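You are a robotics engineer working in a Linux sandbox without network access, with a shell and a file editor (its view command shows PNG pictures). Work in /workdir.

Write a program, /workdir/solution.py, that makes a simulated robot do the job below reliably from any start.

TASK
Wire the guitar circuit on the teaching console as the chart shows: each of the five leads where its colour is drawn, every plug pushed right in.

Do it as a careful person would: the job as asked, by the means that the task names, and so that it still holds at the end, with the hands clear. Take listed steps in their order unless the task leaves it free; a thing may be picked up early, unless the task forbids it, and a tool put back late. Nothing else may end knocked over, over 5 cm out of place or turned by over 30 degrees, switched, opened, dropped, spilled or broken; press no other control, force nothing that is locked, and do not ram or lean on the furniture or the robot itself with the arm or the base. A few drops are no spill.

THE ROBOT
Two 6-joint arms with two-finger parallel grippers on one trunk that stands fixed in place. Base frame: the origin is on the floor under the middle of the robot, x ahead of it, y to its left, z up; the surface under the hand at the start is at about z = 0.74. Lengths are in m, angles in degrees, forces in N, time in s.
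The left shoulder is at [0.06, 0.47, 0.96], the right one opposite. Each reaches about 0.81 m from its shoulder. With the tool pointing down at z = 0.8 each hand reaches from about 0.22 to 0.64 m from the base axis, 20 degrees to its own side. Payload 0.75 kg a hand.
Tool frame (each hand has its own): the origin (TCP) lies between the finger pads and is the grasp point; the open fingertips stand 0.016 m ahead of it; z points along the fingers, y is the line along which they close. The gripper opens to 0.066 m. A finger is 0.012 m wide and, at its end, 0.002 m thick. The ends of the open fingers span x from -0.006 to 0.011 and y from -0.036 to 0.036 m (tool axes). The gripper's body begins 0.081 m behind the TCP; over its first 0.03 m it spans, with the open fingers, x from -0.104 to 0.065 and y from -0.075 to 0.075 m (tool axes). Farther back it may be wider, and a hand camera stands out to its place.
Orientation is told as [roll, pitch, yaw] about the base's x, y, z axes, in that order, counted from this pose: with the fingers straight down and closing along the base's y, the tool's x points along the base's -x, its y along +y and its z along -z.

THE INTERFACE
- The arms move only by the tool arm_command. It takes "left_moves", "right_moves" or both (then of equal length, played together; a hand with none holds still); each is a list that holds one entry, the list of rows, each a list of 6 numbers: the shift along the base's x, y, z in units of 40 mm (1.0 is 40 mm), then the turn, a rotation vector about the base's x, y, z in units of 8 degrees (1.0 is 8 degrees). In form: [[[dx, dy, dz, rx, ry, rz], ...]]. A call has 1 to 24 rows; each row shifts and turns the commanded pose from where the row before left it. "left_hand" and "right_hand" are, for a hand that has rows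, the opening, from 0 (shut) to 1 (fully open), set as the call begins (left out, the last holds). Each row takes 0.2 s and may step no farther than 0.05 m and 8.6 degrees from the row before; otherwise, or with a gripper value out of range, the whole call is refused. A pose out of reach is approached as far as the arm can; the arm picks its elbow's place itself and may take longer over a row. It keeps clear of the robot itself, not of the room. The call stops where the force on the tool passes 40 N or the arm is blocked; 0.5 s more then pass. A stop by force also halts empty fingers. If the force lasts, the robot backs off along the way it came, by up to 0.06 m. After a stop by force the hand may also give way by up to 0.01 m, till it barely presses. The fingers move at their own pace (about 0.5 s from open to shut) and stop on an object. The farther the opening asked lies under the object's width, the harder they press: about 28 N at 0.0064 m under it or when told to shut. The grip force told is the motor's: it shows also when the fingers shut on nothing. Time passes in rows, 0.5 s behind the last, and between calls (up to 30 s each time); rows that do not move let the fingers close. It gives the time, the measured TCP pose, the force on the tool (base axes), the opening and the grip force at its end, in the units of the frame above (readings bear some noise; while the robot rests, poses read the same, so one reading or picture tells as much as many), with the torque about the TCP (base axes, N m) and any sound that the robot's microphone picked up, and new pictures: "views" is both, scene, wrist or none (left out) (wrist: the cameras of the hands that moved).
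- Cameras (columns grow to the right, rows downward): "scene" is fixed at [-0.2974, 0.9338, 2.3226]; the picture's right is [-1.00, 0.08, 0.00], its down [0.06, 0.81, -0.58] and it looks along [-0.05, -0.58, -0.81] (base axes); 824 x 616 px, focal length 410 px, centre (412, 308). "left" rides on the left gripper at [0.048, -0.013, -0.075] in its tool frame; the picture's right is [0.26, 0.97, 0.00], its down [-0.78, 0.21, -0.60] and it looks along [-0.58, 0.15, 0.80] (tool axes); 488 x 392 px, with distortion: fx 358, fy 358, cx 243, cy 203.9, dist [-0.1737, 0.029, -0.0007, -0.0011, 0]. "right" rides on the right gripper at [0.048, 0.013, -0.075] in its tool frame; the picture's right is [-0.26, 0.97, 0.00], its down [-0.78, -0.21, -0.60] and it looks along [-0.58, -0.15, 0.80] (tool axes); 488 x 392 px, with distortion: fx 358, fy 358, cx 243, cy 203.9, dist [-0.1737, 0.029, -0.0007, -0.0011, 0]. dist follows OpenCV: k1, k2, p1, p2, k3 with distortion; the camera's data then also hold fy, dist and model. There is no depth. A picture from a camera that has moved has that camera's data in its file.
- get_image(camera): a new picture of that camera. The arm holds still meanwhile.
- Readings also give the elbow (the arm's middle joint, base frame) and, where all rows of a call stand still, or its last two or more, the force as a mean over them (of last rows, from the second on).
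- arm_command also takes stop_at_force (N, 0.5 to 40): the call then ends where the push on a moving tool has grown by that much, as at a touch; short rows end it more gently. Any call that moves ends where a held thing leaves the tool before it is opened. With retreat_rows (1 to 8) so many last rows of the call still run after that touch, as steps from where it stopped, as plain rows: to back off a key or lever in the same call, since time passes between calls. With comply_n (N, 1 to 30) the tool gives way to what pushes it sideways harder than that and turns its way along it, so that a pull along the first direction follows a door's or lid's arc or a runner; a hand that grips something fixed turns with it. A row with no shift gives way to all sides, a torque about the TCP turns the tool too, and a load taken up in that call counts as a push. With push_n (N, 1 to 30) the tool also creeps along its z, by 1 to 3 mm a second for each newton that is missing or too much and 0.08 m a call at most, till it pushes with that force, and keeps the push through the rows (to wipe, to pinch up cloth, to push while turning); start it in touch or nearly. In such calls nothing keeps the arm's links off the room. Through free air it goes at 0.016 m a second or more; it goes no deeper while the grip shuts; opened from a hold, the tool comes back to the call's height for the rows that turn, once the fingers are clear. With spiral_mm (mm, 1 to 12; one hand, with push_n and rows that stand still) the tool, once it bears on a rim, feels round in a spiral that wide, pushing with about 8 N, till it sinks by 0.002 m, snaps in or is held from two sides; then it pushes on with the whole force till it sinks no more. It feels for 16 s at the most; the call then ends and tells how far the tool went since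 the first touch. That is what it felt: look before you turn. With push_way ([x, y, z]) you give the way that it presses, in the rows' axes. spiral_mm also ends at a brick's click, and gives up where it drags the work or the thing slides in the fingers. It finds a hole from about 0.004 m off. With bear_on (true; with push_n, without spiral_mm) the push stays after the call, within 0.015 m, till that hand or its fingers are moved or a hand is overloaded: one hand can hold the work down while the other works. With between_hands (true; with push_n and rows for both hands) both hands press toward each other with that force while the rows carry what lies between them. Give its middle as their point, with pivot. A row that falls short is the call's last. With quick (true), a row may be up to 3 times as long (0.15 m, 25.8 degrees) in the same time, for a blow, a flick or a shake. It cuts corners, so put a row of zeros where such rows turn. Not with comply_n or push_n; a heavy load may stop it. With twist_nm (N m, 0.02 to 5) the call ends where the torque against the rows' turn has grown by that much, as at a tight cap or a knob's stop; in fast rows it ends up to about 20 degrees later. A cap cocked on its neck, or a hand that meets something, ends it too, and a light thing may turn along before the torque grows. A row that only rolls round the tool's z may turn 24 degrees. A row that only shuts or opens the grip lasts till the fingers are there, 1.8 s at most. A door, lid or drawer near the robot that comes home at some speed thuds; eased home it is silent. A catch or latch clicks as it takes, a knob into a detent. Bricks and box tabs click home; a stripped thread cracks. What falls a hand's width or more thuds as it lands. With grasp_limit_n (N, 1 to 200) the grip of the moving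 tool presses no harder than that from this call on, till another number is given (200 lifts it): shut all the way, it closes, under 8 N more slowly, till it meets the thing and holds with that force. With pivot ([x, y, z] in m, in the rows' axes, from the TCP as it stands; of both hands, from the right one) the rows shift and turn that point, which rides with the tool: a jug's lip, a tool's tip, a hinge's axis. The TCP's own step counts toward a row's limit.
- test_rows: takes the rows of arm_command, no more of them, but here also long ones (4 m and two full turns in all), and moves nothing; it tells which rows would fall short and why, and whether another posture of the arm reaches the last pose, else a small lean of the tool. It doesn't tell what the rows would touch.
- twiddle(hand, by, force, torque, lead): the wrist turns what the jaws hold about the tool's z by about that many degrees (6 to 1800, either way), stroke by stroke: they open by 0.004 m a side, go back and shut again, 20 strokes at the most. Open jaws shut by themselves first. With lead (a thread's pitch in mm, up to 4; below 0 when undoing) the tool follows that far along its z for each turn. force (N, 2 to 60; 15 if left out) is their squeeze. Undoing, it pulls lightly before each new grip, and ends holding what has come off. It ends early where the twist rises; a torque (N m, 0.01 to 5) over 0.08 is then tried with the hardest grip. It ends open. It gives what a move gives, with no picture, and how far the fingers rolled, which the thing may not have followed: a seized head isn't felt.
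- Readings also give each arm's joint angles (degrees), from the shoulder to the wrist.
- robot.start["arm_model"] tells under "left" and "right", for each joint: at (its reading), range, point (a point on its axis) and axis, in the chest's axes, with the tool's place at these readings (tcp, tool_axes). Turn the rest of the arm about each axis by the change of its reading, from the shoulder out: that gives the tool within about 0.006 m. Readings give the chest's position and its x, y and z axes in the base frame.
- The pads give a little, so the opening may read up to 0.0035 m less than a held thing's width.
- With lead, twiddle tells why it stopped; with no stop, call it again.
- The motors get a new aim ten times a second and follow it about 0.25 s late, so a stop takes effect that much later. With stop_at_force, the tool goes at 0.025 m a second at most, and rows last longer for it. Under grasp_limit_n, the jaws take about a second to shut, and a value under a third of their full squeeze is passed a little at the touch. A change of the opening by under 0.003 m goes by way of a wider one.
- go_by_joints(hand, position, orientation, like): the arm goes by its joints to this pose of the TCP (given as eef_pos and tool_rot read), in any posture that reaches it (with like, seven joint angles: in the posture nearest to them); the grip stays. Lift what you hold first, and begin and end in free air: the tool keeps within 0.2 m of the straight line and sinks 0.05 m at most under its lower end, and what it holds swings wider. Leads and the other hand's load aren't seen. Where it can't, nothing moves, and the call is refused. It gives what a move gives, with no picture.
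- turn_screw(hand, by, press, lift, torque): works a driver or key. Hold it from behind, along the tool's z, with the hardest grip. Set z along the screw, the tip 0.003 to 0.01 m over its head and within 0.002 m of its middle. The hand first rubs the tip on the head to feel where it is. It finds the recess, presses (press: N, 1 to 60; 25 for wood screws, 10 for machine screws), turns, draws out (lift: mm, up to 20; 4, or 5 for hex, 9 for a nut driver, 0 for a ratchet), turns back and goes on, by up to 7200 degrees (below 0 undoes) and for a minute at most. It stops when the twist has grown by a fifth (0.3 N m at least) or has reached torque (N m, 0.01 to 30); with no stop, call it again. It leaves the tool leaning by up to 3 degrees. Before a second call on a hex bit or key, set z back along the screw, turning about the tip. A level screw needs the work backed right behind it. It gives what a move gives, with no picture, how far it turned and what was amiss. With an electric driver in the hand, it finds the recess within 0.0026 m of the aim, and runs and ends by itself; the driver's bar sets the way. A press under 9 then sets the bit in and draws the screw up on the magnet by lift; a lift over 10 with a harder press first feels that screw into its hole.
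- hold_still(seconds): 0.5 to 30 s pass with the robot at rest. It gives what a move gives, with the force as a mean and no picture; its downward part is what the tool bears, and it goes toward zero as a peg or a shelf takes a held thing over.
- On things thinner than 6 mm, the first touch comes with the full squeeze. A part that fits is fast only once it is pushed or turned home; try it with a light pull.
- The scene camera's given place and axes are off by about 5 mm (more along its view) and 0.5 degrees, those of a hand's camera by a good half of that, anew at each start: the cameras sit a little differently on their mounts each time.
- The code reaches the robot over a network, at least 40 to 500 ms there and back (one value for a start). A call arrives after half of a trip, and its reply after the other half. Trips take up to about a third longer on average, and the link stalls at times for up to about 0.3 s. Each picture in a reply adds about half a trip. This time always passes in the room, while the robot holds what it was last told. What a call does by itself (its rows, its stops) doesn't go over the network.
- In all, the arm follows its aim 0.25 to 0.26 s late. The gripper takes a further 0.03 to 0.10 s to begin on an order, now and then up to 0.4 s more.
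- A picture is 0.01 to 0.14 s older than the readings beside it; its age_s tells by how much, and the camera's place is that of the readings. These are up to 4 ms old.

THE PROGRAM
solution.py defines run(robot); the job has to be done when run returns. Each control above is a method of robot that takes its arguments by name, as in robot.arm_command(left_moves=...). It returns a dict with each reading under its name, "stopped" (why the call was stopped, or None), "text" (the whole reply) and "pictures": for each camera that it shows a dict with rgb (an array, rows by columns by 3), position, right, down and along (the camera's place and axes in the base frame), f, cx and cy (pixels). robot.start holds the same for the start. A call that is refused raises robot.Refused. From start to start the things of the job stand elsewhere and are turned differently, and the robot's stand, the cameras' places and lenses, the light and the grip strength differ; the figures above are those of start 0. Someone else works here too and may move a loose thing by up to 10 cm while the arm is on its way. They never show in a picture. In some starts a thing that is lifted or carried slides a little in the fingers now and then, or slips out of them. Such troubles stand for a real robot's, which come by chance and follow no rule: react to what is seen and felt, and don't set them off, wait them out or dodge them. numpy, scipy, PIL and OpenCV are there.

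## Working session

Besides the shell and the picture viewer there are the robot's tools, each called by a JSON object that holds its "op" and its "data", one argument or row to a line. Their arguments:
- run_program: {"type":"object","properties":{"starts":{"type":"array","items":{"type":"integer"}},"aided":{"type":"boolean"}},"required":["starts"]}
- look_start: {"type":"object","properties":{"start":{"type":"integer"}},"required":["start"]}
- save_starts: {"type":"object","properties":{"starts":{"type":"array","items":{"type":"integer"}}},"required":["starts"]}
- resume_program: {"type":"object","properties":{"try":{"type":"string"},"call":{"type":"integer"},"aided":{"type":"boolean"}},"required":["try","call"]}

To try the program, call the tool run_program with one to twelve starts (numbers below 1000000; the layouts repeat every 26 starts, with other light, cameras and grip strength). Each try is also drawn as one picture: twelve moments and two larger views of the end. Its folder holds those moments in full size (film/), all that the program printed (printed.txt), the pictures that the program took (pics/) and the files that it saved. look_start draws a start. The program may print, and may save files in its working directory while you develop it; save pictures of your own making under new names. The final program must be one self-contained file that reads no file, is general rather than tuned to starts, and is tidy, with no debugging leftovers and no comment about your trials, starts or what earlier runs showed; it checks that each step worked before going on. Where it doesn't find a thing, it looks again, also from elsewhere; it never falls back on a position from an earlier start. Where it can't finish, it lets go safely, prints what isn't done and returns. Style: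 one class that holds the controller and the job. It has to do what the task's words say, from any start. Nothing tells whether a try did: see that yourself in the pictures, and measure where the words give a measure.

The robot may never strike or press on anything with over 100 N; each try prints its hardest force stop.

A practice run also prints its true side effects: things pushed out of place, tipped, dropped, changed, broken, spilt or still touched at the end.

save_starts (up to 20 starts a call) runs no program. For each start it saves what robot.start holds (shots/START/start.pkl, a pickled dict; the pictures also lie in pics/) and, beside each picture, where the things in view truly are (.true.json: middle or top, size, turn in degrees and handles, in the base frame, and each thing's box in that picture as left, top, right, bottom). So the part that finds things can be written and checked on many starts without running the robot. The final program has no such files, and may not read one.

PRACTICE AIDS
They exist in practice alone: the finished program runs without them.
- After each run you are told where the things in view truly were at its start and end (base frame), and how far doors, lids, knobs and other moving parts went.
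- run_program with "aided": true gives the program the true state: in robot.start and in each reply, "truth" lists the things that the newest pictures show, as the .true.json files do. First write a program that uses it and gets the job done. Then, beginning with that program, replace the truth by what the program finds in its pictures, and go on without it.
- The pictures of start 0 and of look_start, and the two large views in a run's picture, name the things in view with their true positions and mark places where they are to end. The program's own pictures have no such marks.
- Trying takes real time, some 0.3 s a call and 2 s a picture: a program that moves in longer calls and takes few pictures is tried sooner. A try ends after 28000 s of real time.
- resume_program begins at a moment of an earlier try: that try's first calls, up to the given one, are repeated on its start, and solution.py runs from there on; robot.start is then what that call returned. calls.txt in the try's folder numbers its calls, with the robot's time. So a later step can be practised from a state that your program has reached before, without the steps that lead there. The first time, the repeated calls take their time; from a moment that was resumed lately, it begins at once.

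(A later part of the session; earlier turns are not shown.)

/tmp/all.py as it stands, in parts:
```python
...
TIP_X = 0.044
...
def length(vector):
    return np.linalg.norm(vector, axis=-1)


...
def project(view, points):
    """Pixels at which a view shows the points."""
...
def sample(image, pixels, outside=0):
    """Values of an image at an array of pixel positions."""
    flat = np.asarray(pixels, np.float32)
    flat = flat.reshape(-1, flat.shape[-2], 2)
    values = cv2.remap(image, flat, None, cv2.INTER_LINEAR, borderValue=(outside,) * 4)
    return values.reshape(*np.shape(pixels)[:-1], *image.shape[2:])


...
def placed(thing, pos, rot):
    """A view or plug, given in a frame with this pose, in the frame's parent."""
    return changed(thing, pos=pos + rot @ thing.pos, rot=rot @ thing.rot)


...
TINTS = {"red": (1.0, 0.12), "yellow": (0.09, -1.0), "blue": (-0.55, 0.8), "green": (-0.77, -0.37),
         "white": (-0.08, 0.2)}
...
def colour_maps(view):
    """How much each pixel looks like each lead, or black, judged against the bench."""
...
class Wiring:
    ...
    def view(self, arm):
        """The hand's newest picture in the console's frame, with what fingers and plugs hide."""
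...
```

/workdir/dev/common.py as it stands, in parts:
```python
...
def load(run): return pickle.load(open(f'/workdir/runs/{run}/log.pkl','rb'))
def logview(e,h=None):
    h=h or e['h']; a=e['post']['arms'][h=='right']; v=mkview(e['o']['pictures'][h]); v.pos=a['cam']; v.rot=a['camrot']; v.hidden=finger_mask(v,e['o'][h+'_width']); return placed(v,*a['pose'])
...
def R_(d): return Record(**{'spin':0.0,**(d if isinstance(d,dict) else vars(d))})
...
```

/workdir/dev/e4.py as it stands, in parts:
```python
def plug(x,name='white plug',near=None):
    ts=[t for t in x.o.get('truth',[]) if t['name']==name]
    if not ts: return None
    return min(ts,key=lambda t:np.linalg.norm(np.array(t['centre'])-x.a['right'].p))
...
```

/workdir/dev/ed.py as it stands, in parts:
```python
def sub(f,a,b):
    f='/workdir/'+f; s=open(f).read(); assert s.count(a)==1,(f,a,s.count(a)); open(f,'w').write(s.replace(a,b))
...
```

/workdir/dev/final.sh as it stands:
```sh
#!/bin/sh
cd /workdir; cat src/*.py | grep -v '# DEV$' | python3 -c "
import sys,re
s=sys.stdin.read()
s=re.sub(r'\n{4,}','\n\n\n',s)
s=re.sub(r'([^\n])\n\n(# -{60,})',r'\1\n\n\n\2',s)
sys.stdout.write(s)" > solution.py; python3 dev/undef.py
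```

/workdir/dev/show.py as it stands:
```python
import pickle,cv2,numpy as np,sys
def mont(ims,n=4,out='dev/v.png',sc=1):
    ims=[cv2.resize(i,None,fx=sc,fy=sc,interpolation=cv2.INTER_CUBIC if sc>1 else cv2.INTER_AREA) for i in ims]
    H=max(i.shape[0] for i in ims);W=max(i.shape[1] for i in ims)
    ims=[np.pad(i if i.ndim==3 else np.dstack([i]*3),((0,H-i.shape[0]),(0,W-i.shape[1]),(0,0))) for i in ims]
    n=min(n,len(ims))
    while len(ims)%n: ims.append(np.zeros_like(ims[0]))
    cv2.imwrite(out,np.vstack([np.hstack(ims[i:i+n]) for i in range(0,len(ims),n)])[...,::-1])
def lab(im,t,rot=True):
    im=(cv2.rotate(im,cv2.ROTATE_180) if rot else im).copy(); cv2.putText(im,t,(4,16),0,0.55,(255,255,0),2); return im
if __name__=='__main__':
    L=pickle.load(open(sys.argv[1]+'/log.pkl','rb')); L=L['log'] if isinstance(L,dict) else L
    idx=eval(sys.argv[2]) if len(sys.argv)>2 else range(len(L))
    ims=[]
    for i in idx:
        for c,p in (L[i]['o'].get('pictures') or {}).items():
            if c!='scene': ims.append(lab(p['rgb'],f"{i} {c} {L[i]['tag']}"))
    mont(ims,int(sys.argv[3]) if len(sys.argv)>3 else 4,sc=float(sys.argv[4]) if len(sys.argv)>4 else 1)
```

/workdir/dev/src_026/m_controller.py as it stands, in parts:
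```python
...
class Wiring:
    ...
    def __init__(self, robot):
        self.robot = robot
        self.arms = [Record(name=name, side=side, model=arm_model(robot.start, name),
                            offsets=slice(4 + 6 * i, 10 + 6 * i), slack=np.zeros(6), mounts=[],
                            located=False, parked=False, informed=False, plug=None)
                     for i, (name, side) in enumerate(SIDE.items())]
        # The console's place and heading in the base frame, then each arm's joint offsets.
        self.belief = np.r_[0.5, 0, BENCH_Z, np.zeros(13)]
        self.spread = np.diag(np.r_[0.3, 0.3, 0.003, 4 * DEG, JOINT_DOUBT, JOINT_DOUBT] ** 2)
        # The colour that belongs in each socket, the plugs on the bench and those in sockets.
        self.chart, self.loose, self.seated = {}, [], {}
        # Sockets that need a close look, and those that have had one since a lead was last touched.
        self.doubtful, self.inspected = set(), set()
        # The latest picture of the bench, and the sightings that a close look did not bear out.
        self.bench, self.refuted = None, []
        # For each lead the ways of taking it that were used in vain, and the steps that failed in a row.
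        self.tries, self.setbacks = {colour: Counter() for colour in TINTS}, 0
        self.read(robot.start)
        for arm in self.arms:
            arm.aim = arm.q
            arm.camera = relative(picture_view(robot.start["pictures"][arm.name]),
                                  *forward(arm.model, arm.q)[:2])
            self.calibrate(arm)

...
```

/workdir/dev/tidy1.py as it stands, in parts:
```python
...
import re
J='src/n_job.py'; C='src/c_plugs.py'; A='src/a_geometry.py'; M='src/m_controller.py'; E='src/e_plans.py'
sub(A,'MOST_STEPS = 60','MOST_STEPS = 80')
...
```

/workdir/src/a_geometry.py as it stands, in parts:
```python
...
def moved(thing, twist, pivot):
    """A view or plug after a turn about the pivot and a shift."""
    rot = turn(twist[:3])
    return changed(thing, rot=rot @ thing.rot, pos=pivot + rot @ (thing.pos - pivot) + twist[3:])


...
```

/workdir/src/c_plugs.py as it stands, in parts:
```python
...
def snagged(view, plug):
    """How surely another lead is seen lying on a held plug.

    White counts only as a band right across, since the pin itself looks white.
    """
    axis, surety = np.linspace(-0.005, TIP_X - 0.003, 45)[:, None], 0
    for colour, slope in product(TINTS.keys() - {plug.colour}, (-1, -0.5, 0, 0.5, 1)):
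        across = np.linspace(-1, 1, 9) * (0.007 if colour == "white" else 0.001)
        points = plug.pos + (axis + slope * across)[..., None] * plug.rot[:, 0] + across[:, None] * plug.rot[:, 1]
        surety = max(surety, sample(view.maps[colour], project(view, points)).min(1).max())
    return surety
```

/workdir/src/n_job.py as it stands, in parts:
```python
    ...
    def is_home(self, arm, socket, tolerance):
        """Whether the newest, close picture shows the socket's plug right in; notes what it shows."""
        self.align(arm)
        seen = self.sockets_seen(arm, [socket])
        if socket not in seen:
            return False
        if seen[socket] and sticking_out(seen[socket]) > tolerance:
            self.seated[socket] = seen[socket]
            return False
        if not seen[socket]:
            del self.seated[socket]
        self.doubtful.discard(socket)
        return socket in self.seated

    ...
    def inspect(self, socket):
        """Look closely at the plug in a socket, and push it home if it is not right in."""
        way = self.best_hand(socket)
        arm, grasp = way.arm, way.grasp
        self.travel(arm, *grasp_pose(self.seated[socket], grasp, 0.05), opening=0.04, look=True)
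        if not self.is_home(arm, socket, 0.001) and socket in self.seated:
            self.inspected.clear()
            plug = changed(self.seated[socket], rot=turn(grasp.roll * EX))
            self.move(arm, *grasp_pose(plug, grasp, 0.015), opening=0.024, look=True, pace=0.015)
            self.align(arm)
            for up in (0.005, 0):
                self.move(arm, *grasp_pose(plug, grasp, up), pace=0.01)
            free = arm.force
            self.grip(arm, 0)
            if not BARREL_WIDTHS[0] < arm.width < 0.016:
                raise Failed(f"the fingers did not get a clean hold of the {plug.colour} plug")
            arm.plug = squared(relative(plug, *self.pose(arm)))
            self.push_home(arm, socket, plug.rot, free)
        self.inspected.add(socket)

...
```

View /workdir/dev/v1.png

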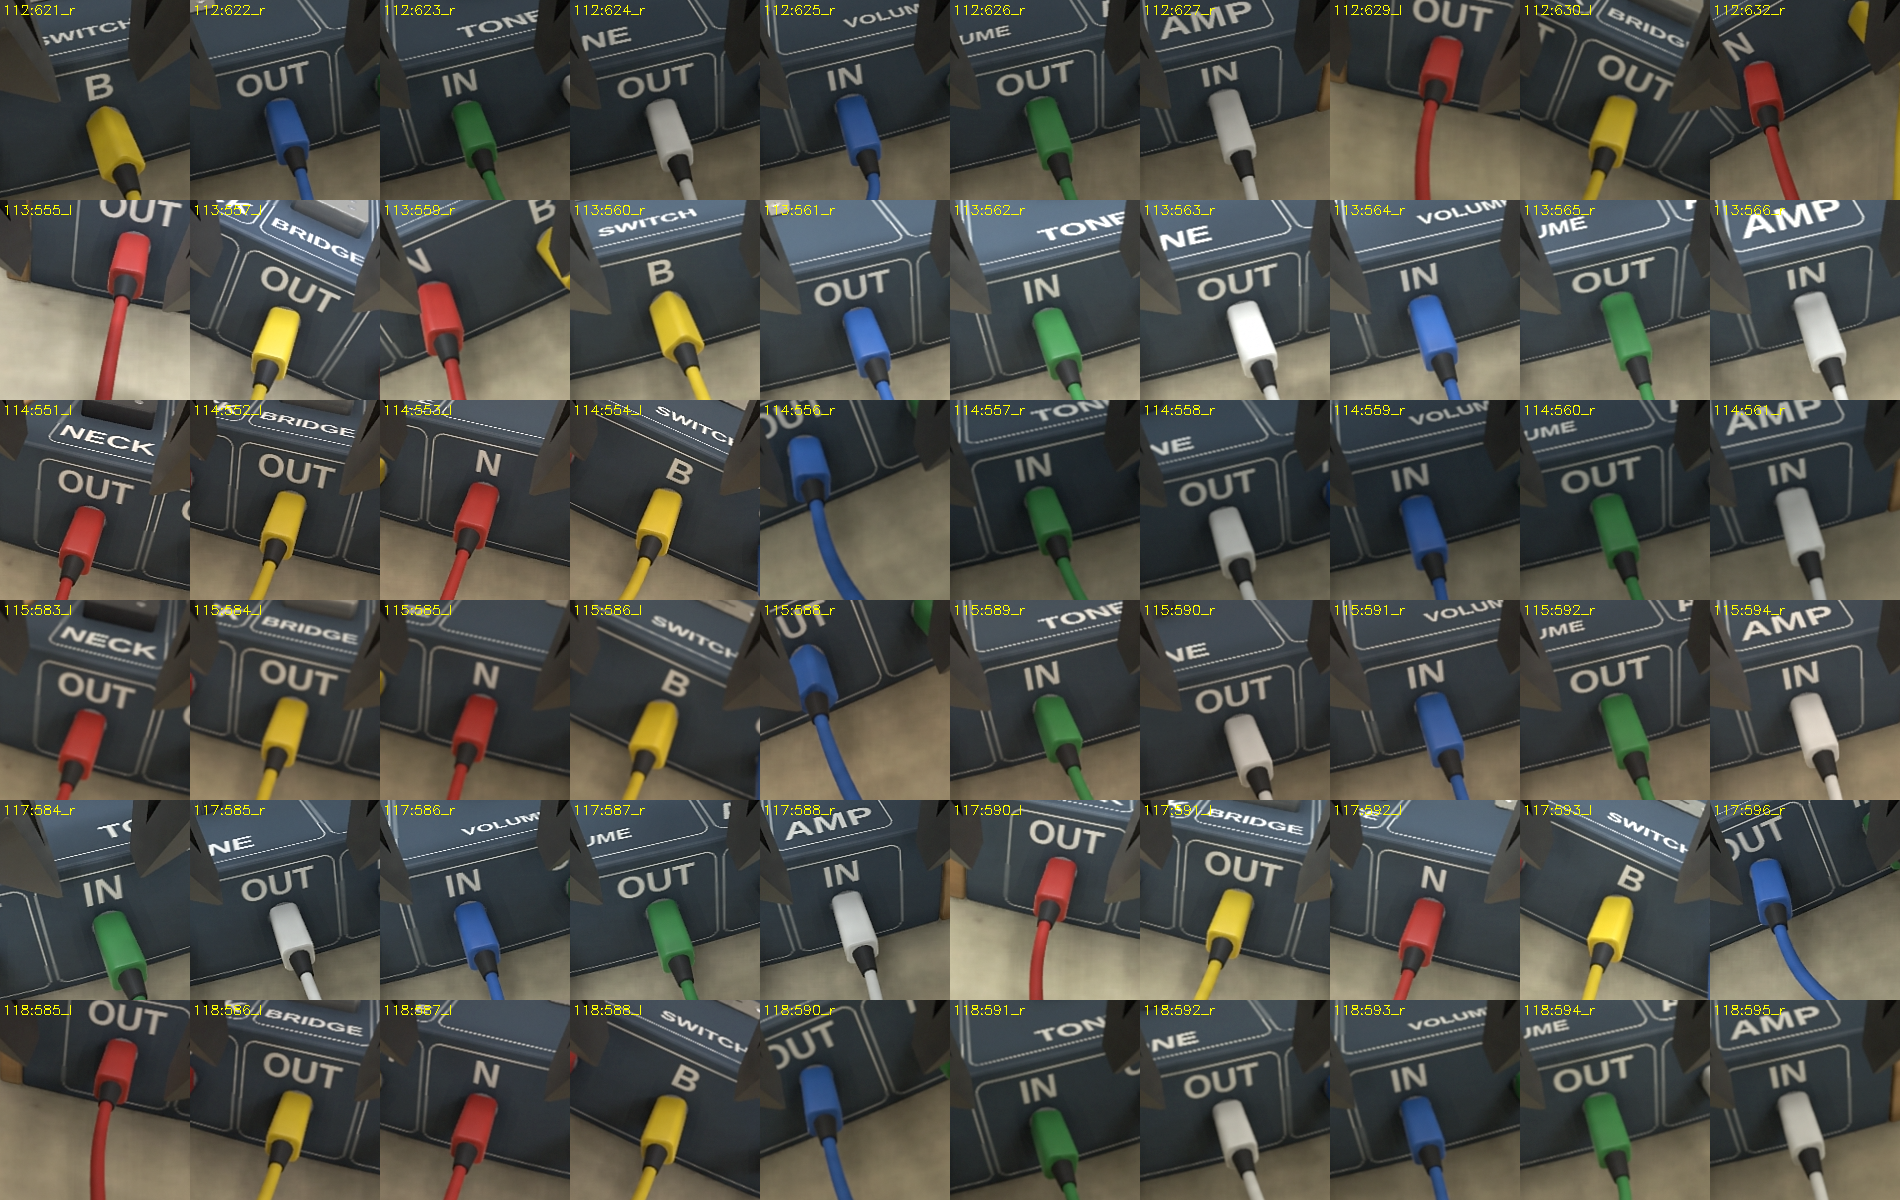

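View /workdir/dev/v2.png

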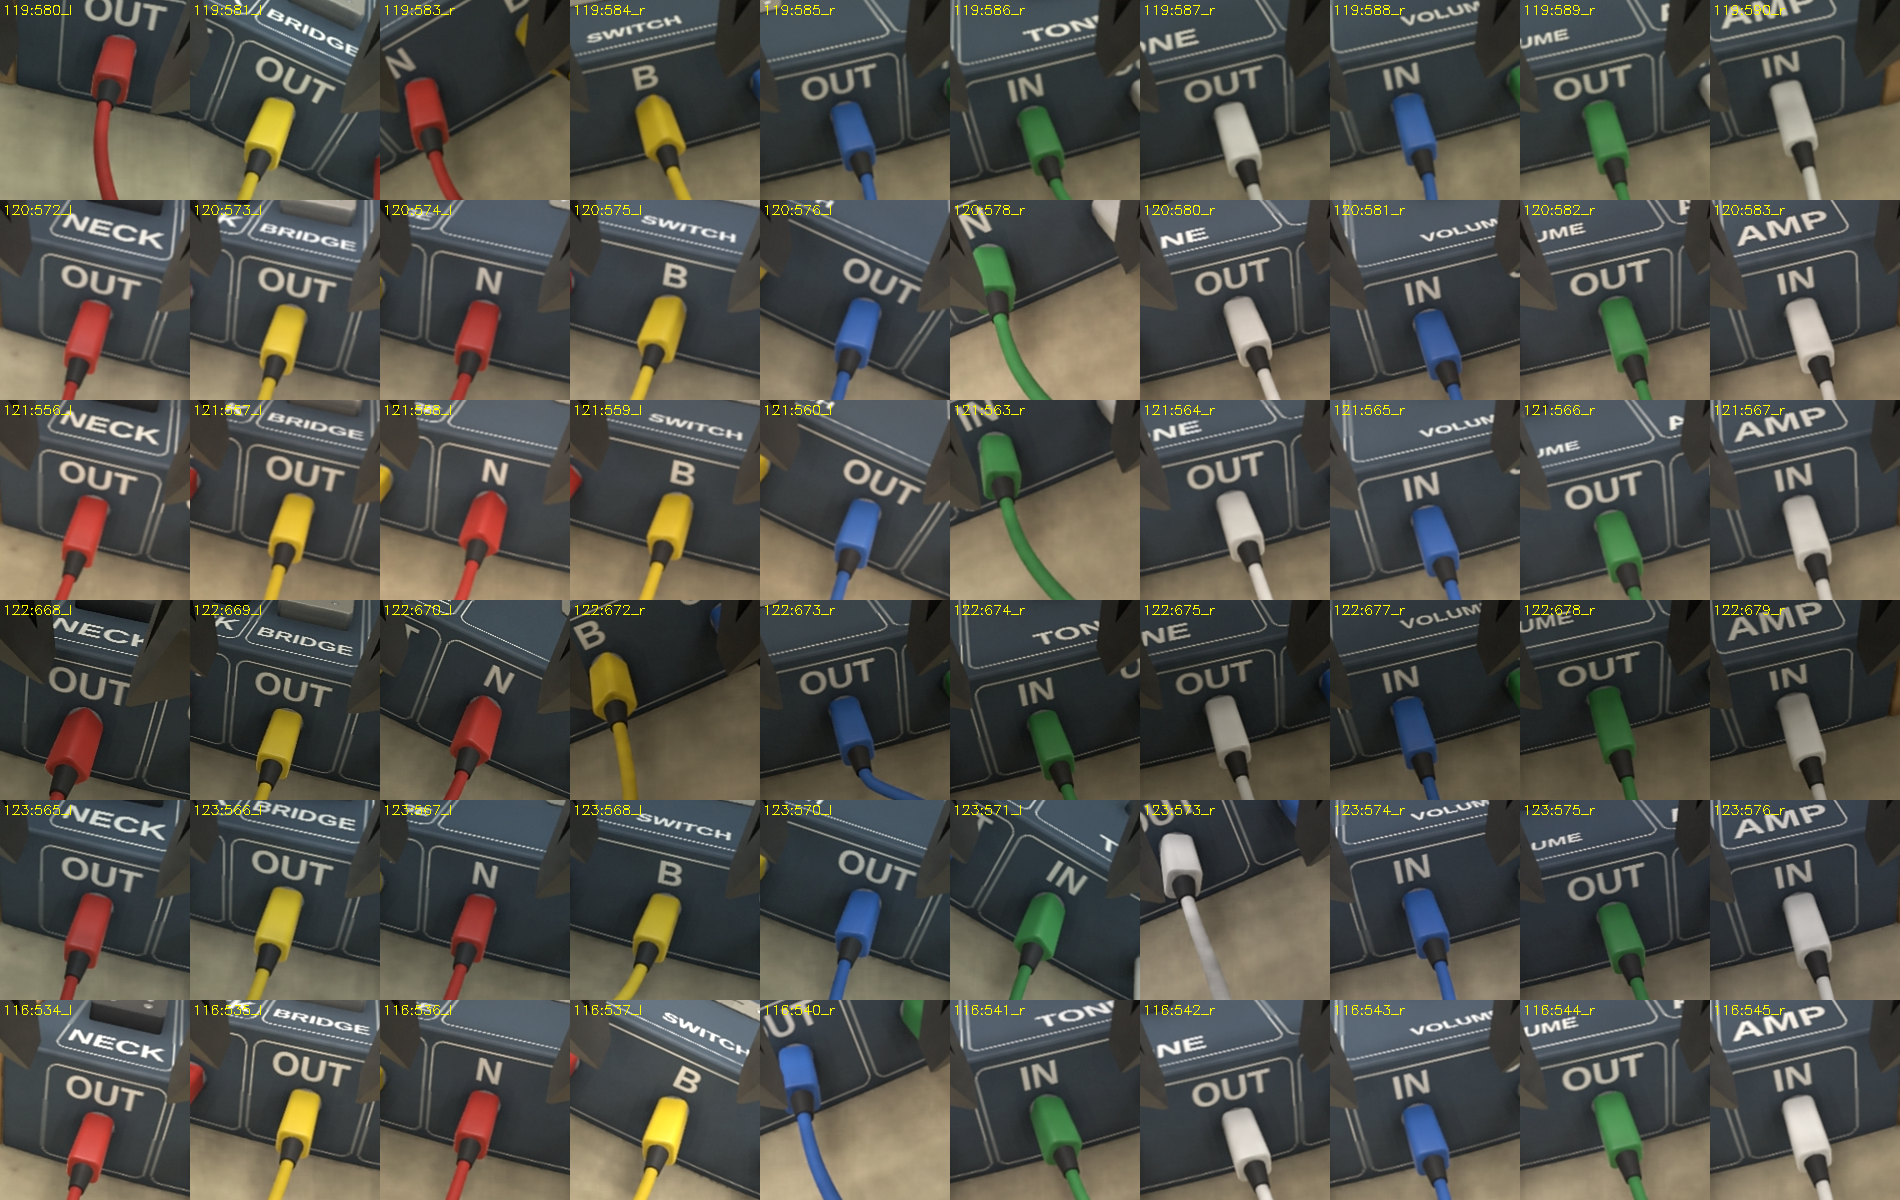

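```bash
cd /workdir/dev; cat > creep.py <<'EOF'
from common import *
import glob,os
for d in sorted(glob.glob('/workdir/runs/02[56]_*')):
    L=load(os.path.basename(d))['log']; last={}; out=[]
    for i,e in enumerate(L):
        st=[n for n in e['notes'] if n[0]=='step']
        for t in e['o'].get('truth',[]):
            if t['name'].endswith(' plug') and abs(t['centre'][2]-.772)<.0015 and t['centre'][0]>.47:
                k=(t['name'][:1],round(t['centre'][1]/.055*2)) ; x=round(t['centre'][0]*1e3)
                if k in last and last[k][0] in(536,486) and x<last[k][0] and x>last[k][0]-12: out.append(f"{k} y{t['centre'][1]} {last[k][1]}..{i}:{x} {[t.split(':')[0] for t in e['tags'][:-2]][-2:]}")
                last[k]=(x,i)
    print(os.path.basename(d),out)
EOF
python3 creep.py; cat common.py | head -40
```

```text
025_start10 []
025_start11 []
025_start12 []
025_start13 []
025_start14 []
025_start16 []
025_start3 ["('w', -11) y-0.307 253..261:535 ['pick', 'lift']"]
025_start5 []
025_start6 []
025_start7 []
025_start8 []
025_start9 []
026_start43 ["('y', 3) y0.074 453..454:531 ['lift', 'move']"]
026_start44 ["('b', -3) y-0.082 478..479:535 ['bring_tip', 'move']"]
026_start45 []
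026_start46 []
026_start47 []
026_start48 []
026_start49 []
026_start50 []
026_start51 []
026_start52 []
026_start53 []
026_start54 []
import sys,pickle,json,time,glob
sys.path.insert(0,'/workdir/dev')
SRC=''.join(open(f).read() for f in sorted(glob.glob('/workdir/src/*.py'))); open('/tmp/all.py','w').write(SRC); exec(compile(SRC,'/tmp/all.py','exec'))
def note(*a): pass
from show import mont,lab
np.set_printoptions(suppress=True,precision=2,linewidth=200)
def toolR(rpy): return Rotation.from_euler('xyz',rpy,degrees=True).as_matrix()@TOOL_DOWN
def mkview(P): return Record(rgb=P['rgb'],rot=Rotation.from_matrix(np.c_[P['right'],P['down'],P['along']]).as_matrix(),pos=np.array(P['position']),focal=np.array([P['f'],P['fy']]),centre=np.array([P['cx'],P['cy']]),dist=np.array(P['dist'],float))
def toolview(o,h):
    v=mkview(o['pictures'][h]); Rt=toolR(o[h+'_tool_rot']); v.pos=Rt.T@(v.pos-o[h+'_eef_pos']); v.rot=Rt.T@v.rot; return v
def shot(s): return pickle.load(open(f'/workdir/shots/{s}/start.pkl','rb'))
def load(run): return pickle.load(open(f'/workdir/runs/{run}/log.pkl','rb'))
def logview(e,h=None):
    h=h or e['h']; a=e['post']['arms'][h=='right']; v=mkview(e['o']['pictures'][h]); v.pos=a['cam']; v.rot=a['camrot']; v.hidden=finger_mask(v,e['o'][h+'_width']); return placed(v,*a['pose'])
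def draw(v,plugs,sc=2,text=True):
    im=cv2.resize(v.rgb,None,fx=sc,fy=sc,interpolation=cv2.INTER_CUBIC)
    for p in plugs:
        for q in project(v,plug_outline(v,R_(p))[0]): cv2.circle(im,tuple(((q+.5)*sc-.5).round().astype(int)),1,(255,0,255),-1)
    return im
def tplugs(T,org):
    return [(t['name'][:-5],np.array(t['centre'])-org,t['yaw']+90,t) for t in T if t['name'].endswith(' plug') and t['name'][:-5] in TINTS]
def R_(d): return Record(**{'spin':0.0,**(d if isinstance(d,dict) else vars(d))})
def fullview(e,seated=True):
    v=logview(e); v.fingers=v.hidden; a=e['post']['arms'][e['h']=='right']
    ps=[R_(p) for p in e['post']['seated'].values()]*seated+([placed(R_(a['plug']),*a['pose'])] if a['plug'] else [])
    v.hidden=v.fingers|plug_mask(v,ps,3); v.maps=colour_maps(v); return v
```

```bash
cd /workdir/dev; cat > snap.py <<'EOF'
from common import *
import glob,os
from collections import Counter
c=Counter(); heard=Counter(); seq=[]
for d in sorted(glob.glob('/workdir/runs/02[56]_*')):
    L=load(os.path.basename(d))['log']; was=False
    for i,e in enumerate(L):
        if e['o'].get('heard'): heard[str(e['o']['heard'])[:90],[t.split(':')[0] for t in e['tags'][:-2]][-2] if len(e['tags'])>3 else '']+=1
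        ps=[n for n in e['notes'] if n[0]=='push']
        if not ps: was=False; continue
        p=np.array(e['o'][e['h']+'_eef_pos'])
        T=[t for t in e['o'].get('truth',[]) if t['name'].endswith(' plug') and length(t['centre']-p)<.03]
        if not T: continue
        x=round(min(T,key=lambda t:length(t['centre']-p))['centre'][0]*1e3); x=x+50 if int(os.path.basename(d)[9:])%26 in(1,4) else x
        sn=ps[0][3]
        if x>=530: c[x,'first snap' if sn and not was else 'after' if sn else 'none yet']+=1
        was=sn
for k in sorted(c): print(k,c[k])
for k,v in heard.most_common(): print(v,k)
EOF
python3 snap.py
```

```text
(530, 'none yet') 108
(531, 'none yet') 109
(532, 'none yet') 99
(533, 'none yet') 116
(534, 'first snap') 5
(534, 'none yet') 92
(535, 'after') 1
(535, 'first snap') 96
(535, 'none yet') 3
(536, 'after') 368
(536, 'first snap') 139
(536, 'none yet') 59
120 ('snap', 'push_home')
117 ('snap', 'plug_in')
3 ('snap', 'inspect')
```

```bash
cd /workdir/runs/028_start118; grep -v "arm_command$" calls.txt | head; cat printed.txt; cd /workdir/dev; cat > pm.py <<'EOF'
import sys,glob,cv2,numpy as np,os
from show import mont
run,lo,hi=sys.argv[1],int(sys.argv[2]),int(sys.argv[3]); sc=float(sys.argv[5]); ims=[]
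for f in sorted(glob.glob(f'/workdir/runs/{run}/pics/*.png'),key=lambda f:int(os.path.basename(f).split('_')[0])):
    n=int(os.path.basename(f).split('_')[0])
    if lo<=n<hi and 'scene' not in f:
        im=cv2.resize(cv2.rotate(cv2.imread(f),cv2.ROTATE_180)[130:],None,fx=sc,fy=sc,interpolation=cv2.INTER_AREA)[...,::-1]
        im=np.ascontiguousarray((255*(im/255.)**.8).astype(np.uint8)); cv2.putText(im,os.path.basename(f)[:5],(2,12),0,.4,(255,255,0),1); ims.append(im)
mont(ims,int(sys.argv[4]),'v.png')
EOF
ls ../runs/028_start118/pics/*.png | sed 's/.*\///; s/_\(.\).*/\1/' | tr '\n' ' '
```

```text
Setback: the fingers did not get a clean hold of the white plug.
Setback: the right arm was stopped.
000l 000r 000s 003l 006r 009l 012r 013r 015r 017r 021r 027r 030r 031r 032r 033r 071r 072r 074r 076r 079r 085r 088r 089r 090r 091r 126r 127r 130l 131l 133l 136l 142l 144l 145l 146l 147l 181l 182l 185r 187l 188l 192l 197l 199l 200l 202l 203l 235l 237l 239r 240r 242r 245r 250r 252r 253r 255r 256r 287r 288r 291l 292l 293l 296l 302l 304l 305l 306l 307l 339l 340l 343r 344r 345r 348r 354r 356r 357r 359r 360r 393r 394r 396l 398r 399r 403r 409r 410r 412l 413l 415l 418l 422l 424l 425l 426l 427l 463l 464l 467r 468r 469r 472r 476r 478r 479r 480r 481r 513r 514r 515r 516r 520r 525r 528r 529r 533r 534r 535r 536r 539r 545r 547r 548r 549r 550r 583r 585l 586l 587l 588l 590r 591r 592r 593r 594r 595r 
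```

```bash
cd /workdir/dev; python3 pm.py 028_start118 505 552 6 0.62
```

```text
(no output)
```

View /workdir/dev/v.png

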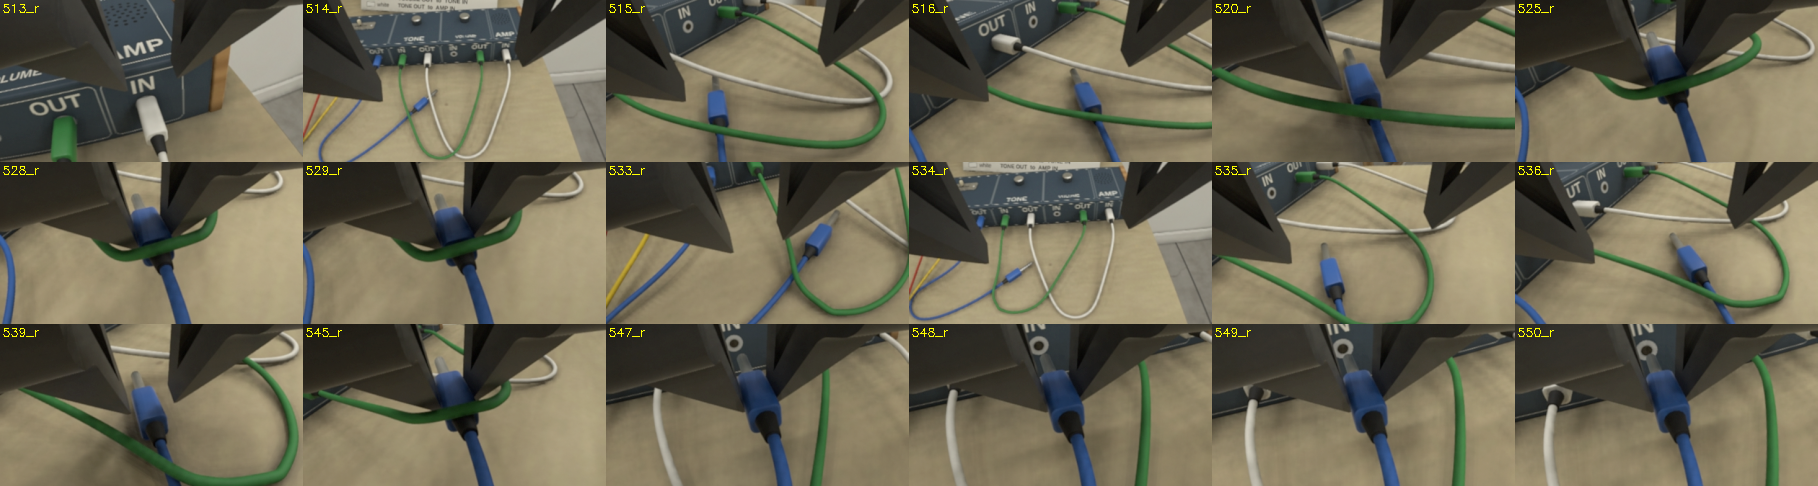

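```bash
cd /workdir/dev; cat > sn.py <<'EOF'
from common import *
import glob,os
def prof(view,plug):
    xs=np.linspace(-0.005, TIP_X - 0.003, 45); axis=xs[:, None]; s=np.zeros(45)
    for colour, slope in product(TINTS.keys() - {plug.colour}, (-1, -0.5, 0, 0.5, 1)):
        across = np.linspace(-1, 1, 9) * (0.007 if colour == "white" else 0.001)
        points = plug.pos + (axis + slope * across)[..., None] * plug.rot[:, 0] + across[:, None] * plug.rot[:, 1]
        s=np.maximum(s,sample(view.maps[colour], project(view, points)).min(1))
    return xs[s>=.7]*1e3
ims=[]
for d in sorted(glob.glob('/workdir/runs/02[3456]_*')):
    run=os.path.basename(d)
    try: L=load(run)['log']
    except Exception: continue
    for i,e in enumerate(L):
        hs=[n for n in e['notes'] if n[0]=='held']
        if not hs or e['h'] not in (e['o'].get('pictures') or {}): continue
        v=logview(e); v.maps=colour_maps(v); a=e['post']['arms'][e['h']=='right']
        p=placed(R_(hs[0][1]),*a['pose']); x=prof(v,p)
        if len(x):
            im=cv2.rotate((255*(v.rgb/255.)**.8).astype(np.uint8),cv2.ROTATE_180)[170:370,120:350].copy()
            cv2.putText(im,f"{run[1:3]}_{run[9:]}:{i} {x.min():.0f}..{x.max():.0f}",(2,14),0,.5,(255,255,0),1); ims.append((x.max(),im))
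print(len(ims)); mont([m for _,m in sorted(ims,key=lambda t:t[0])][:32],8,'v.png')
EOF
time python3 sn.py
```

```text
36
real	4m21.237s
user	3m48.962s
sys	0m2.816s
```

View /workdir/dev/v.png

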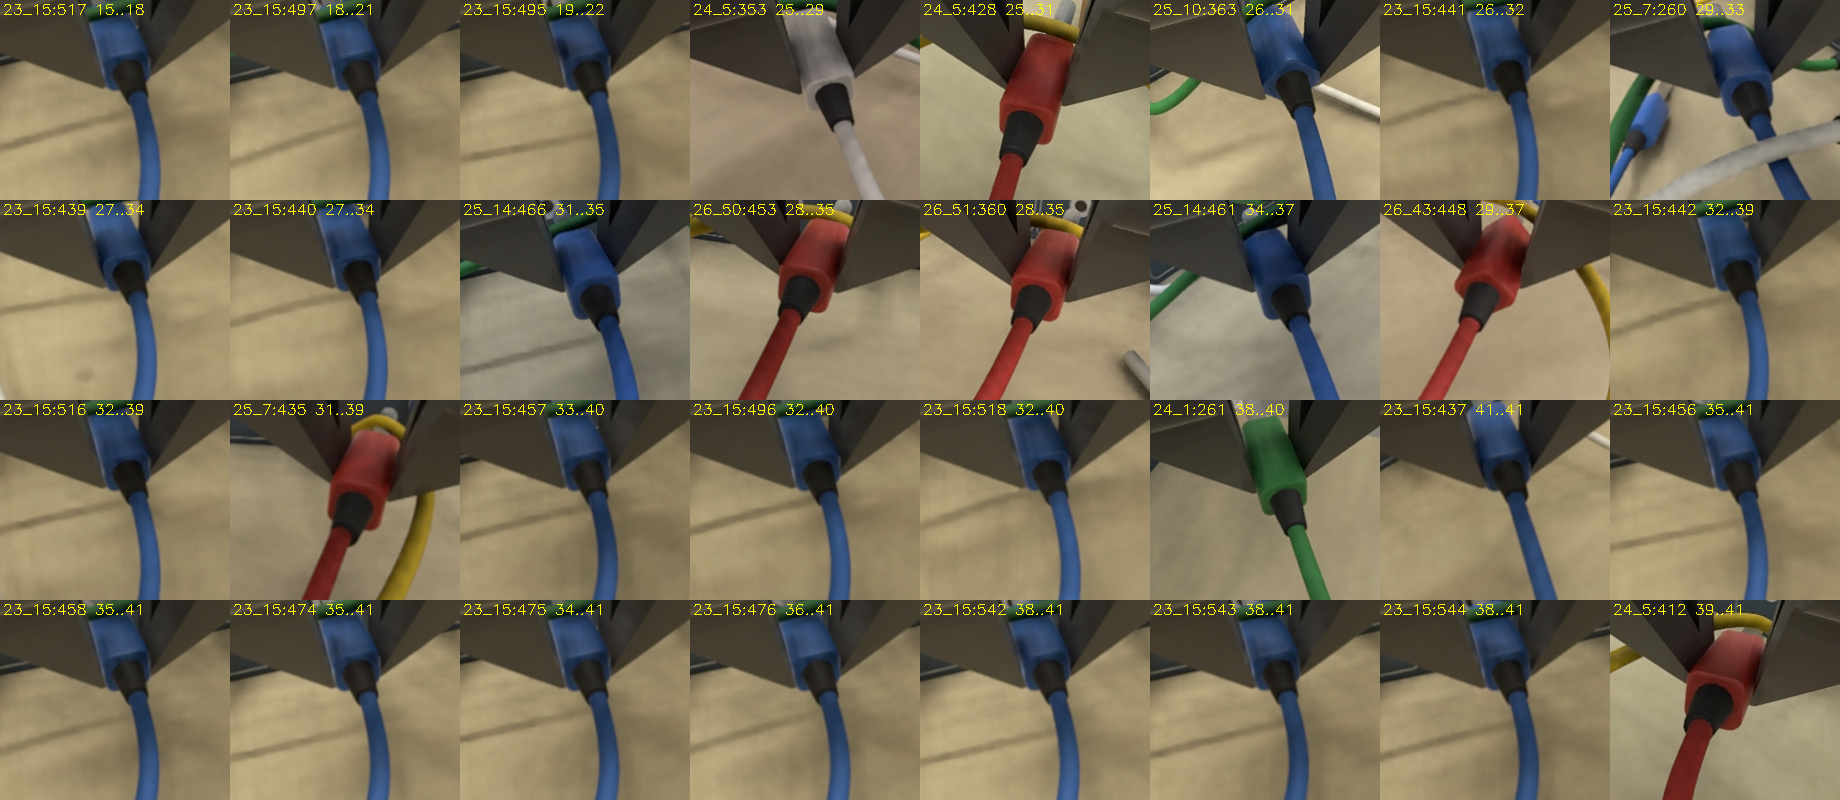

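```bash
cd /workdir/dev; cp -r ../src src_028; cp ../solution.py solution_028.py; cat > tidy2.py <<'EOF'
from ed import *
J='src/n_job.py'; C='src/c_plugs.py'; A='src/a_geometry.py'; M='src/m_controller.py'
sub(C,'''    """How surely another lead is seen lying on a held plug.
''','''    """How surely another lead is seen lying on a held plug ahead of the fingers.
''')
sub(C,'np.linspace(-0.005, TIP_X - 0.003, 45)','np.linspace(0.01, TIP_X - 0.003, 32)')
sub(M,'''        # Sockets that need a close look, and those that have had one since a lead was last touched.
        self.doubtful, self.inspected = set(), set()
''','''        # Sockets that need a close look; those that have had one, or a second push, since a lead was moved.
        self.doubtful, self.inspected, self.pushed_again = set(), set(), set()
''')
sub(J,'''        if not self.is_home(arm, socket, 0.001) and socket in self.seated:
            self.inspected.clear()
''','''        tolerance = 0.0012 if socket in self.pushed_again else 0.0007
        if not self.is_home(arm, socket, tolerance) and socket in self.seated:
            self.pushed_again.add(socket)
            self.inspected.clear()
''')
sub(J,'''        self.inspected.clear()
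        self.refuted.clear()
''','''        self.inspected, self.pushed_again, self.refuted = set(), set(), []
''')
sub(J,'''right in; notes what it shows."""''','''right in; keeps what it shows."""''')
EOF
python3 tidy2.py; ./final.sh; diff solution_028.py ../solution.py
```

```text
undefined set()
unused {'run'}
attr undefined set() meth unused {'wire', '__init__'}
866c866
<     """How surely another lead is seen lying on a held plug.
---
>     """How surely another lead is seen lying on a held plug ahead of the fingers.
870c870
<     axis, surety = np.linspace(-0.005, TIP_X - 0.003, 45)[:, None], 0
---
>     axis, surety = np.linspace(0.01, TIP_X - 0.003, 32)[:, None], 0
1154,1155c1154,1155
<         # Sockets that need a close look, and those that have had one since a lead was last touched.
<         self.doubtful, self.inspected = set(), set()
---
>         # Sockets that need a close look; those that have had one, or a second push, since a lead was moved.
>         self.doubtful, self.inspected, self.pushed_again = set(), set(), set()
1377c1377
<         """Whether the newest, close picture shows the socket's plug right in; notes what it shows."""
---
>         """Whether the newest, close picture shows the socket's plug right in; keeps what it shows."""
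1721c1721,1723
<         if not self.is_home(arm, socket, 0.001) and socket in self.seated:
---
>         tolerance = 0.0012 if socket in self.pushed_again else 0.0007
>         if not self.is_home(arm, socket, tolerance) and socket in self.seated:
>             self.pushed_again.add(socket)
1752,1753c1754
<         self.inspected.clear()
<         self.refuted.clear()
---
>         self.inspected, self.pushed_again, self.refuted = set(), set(), []
```

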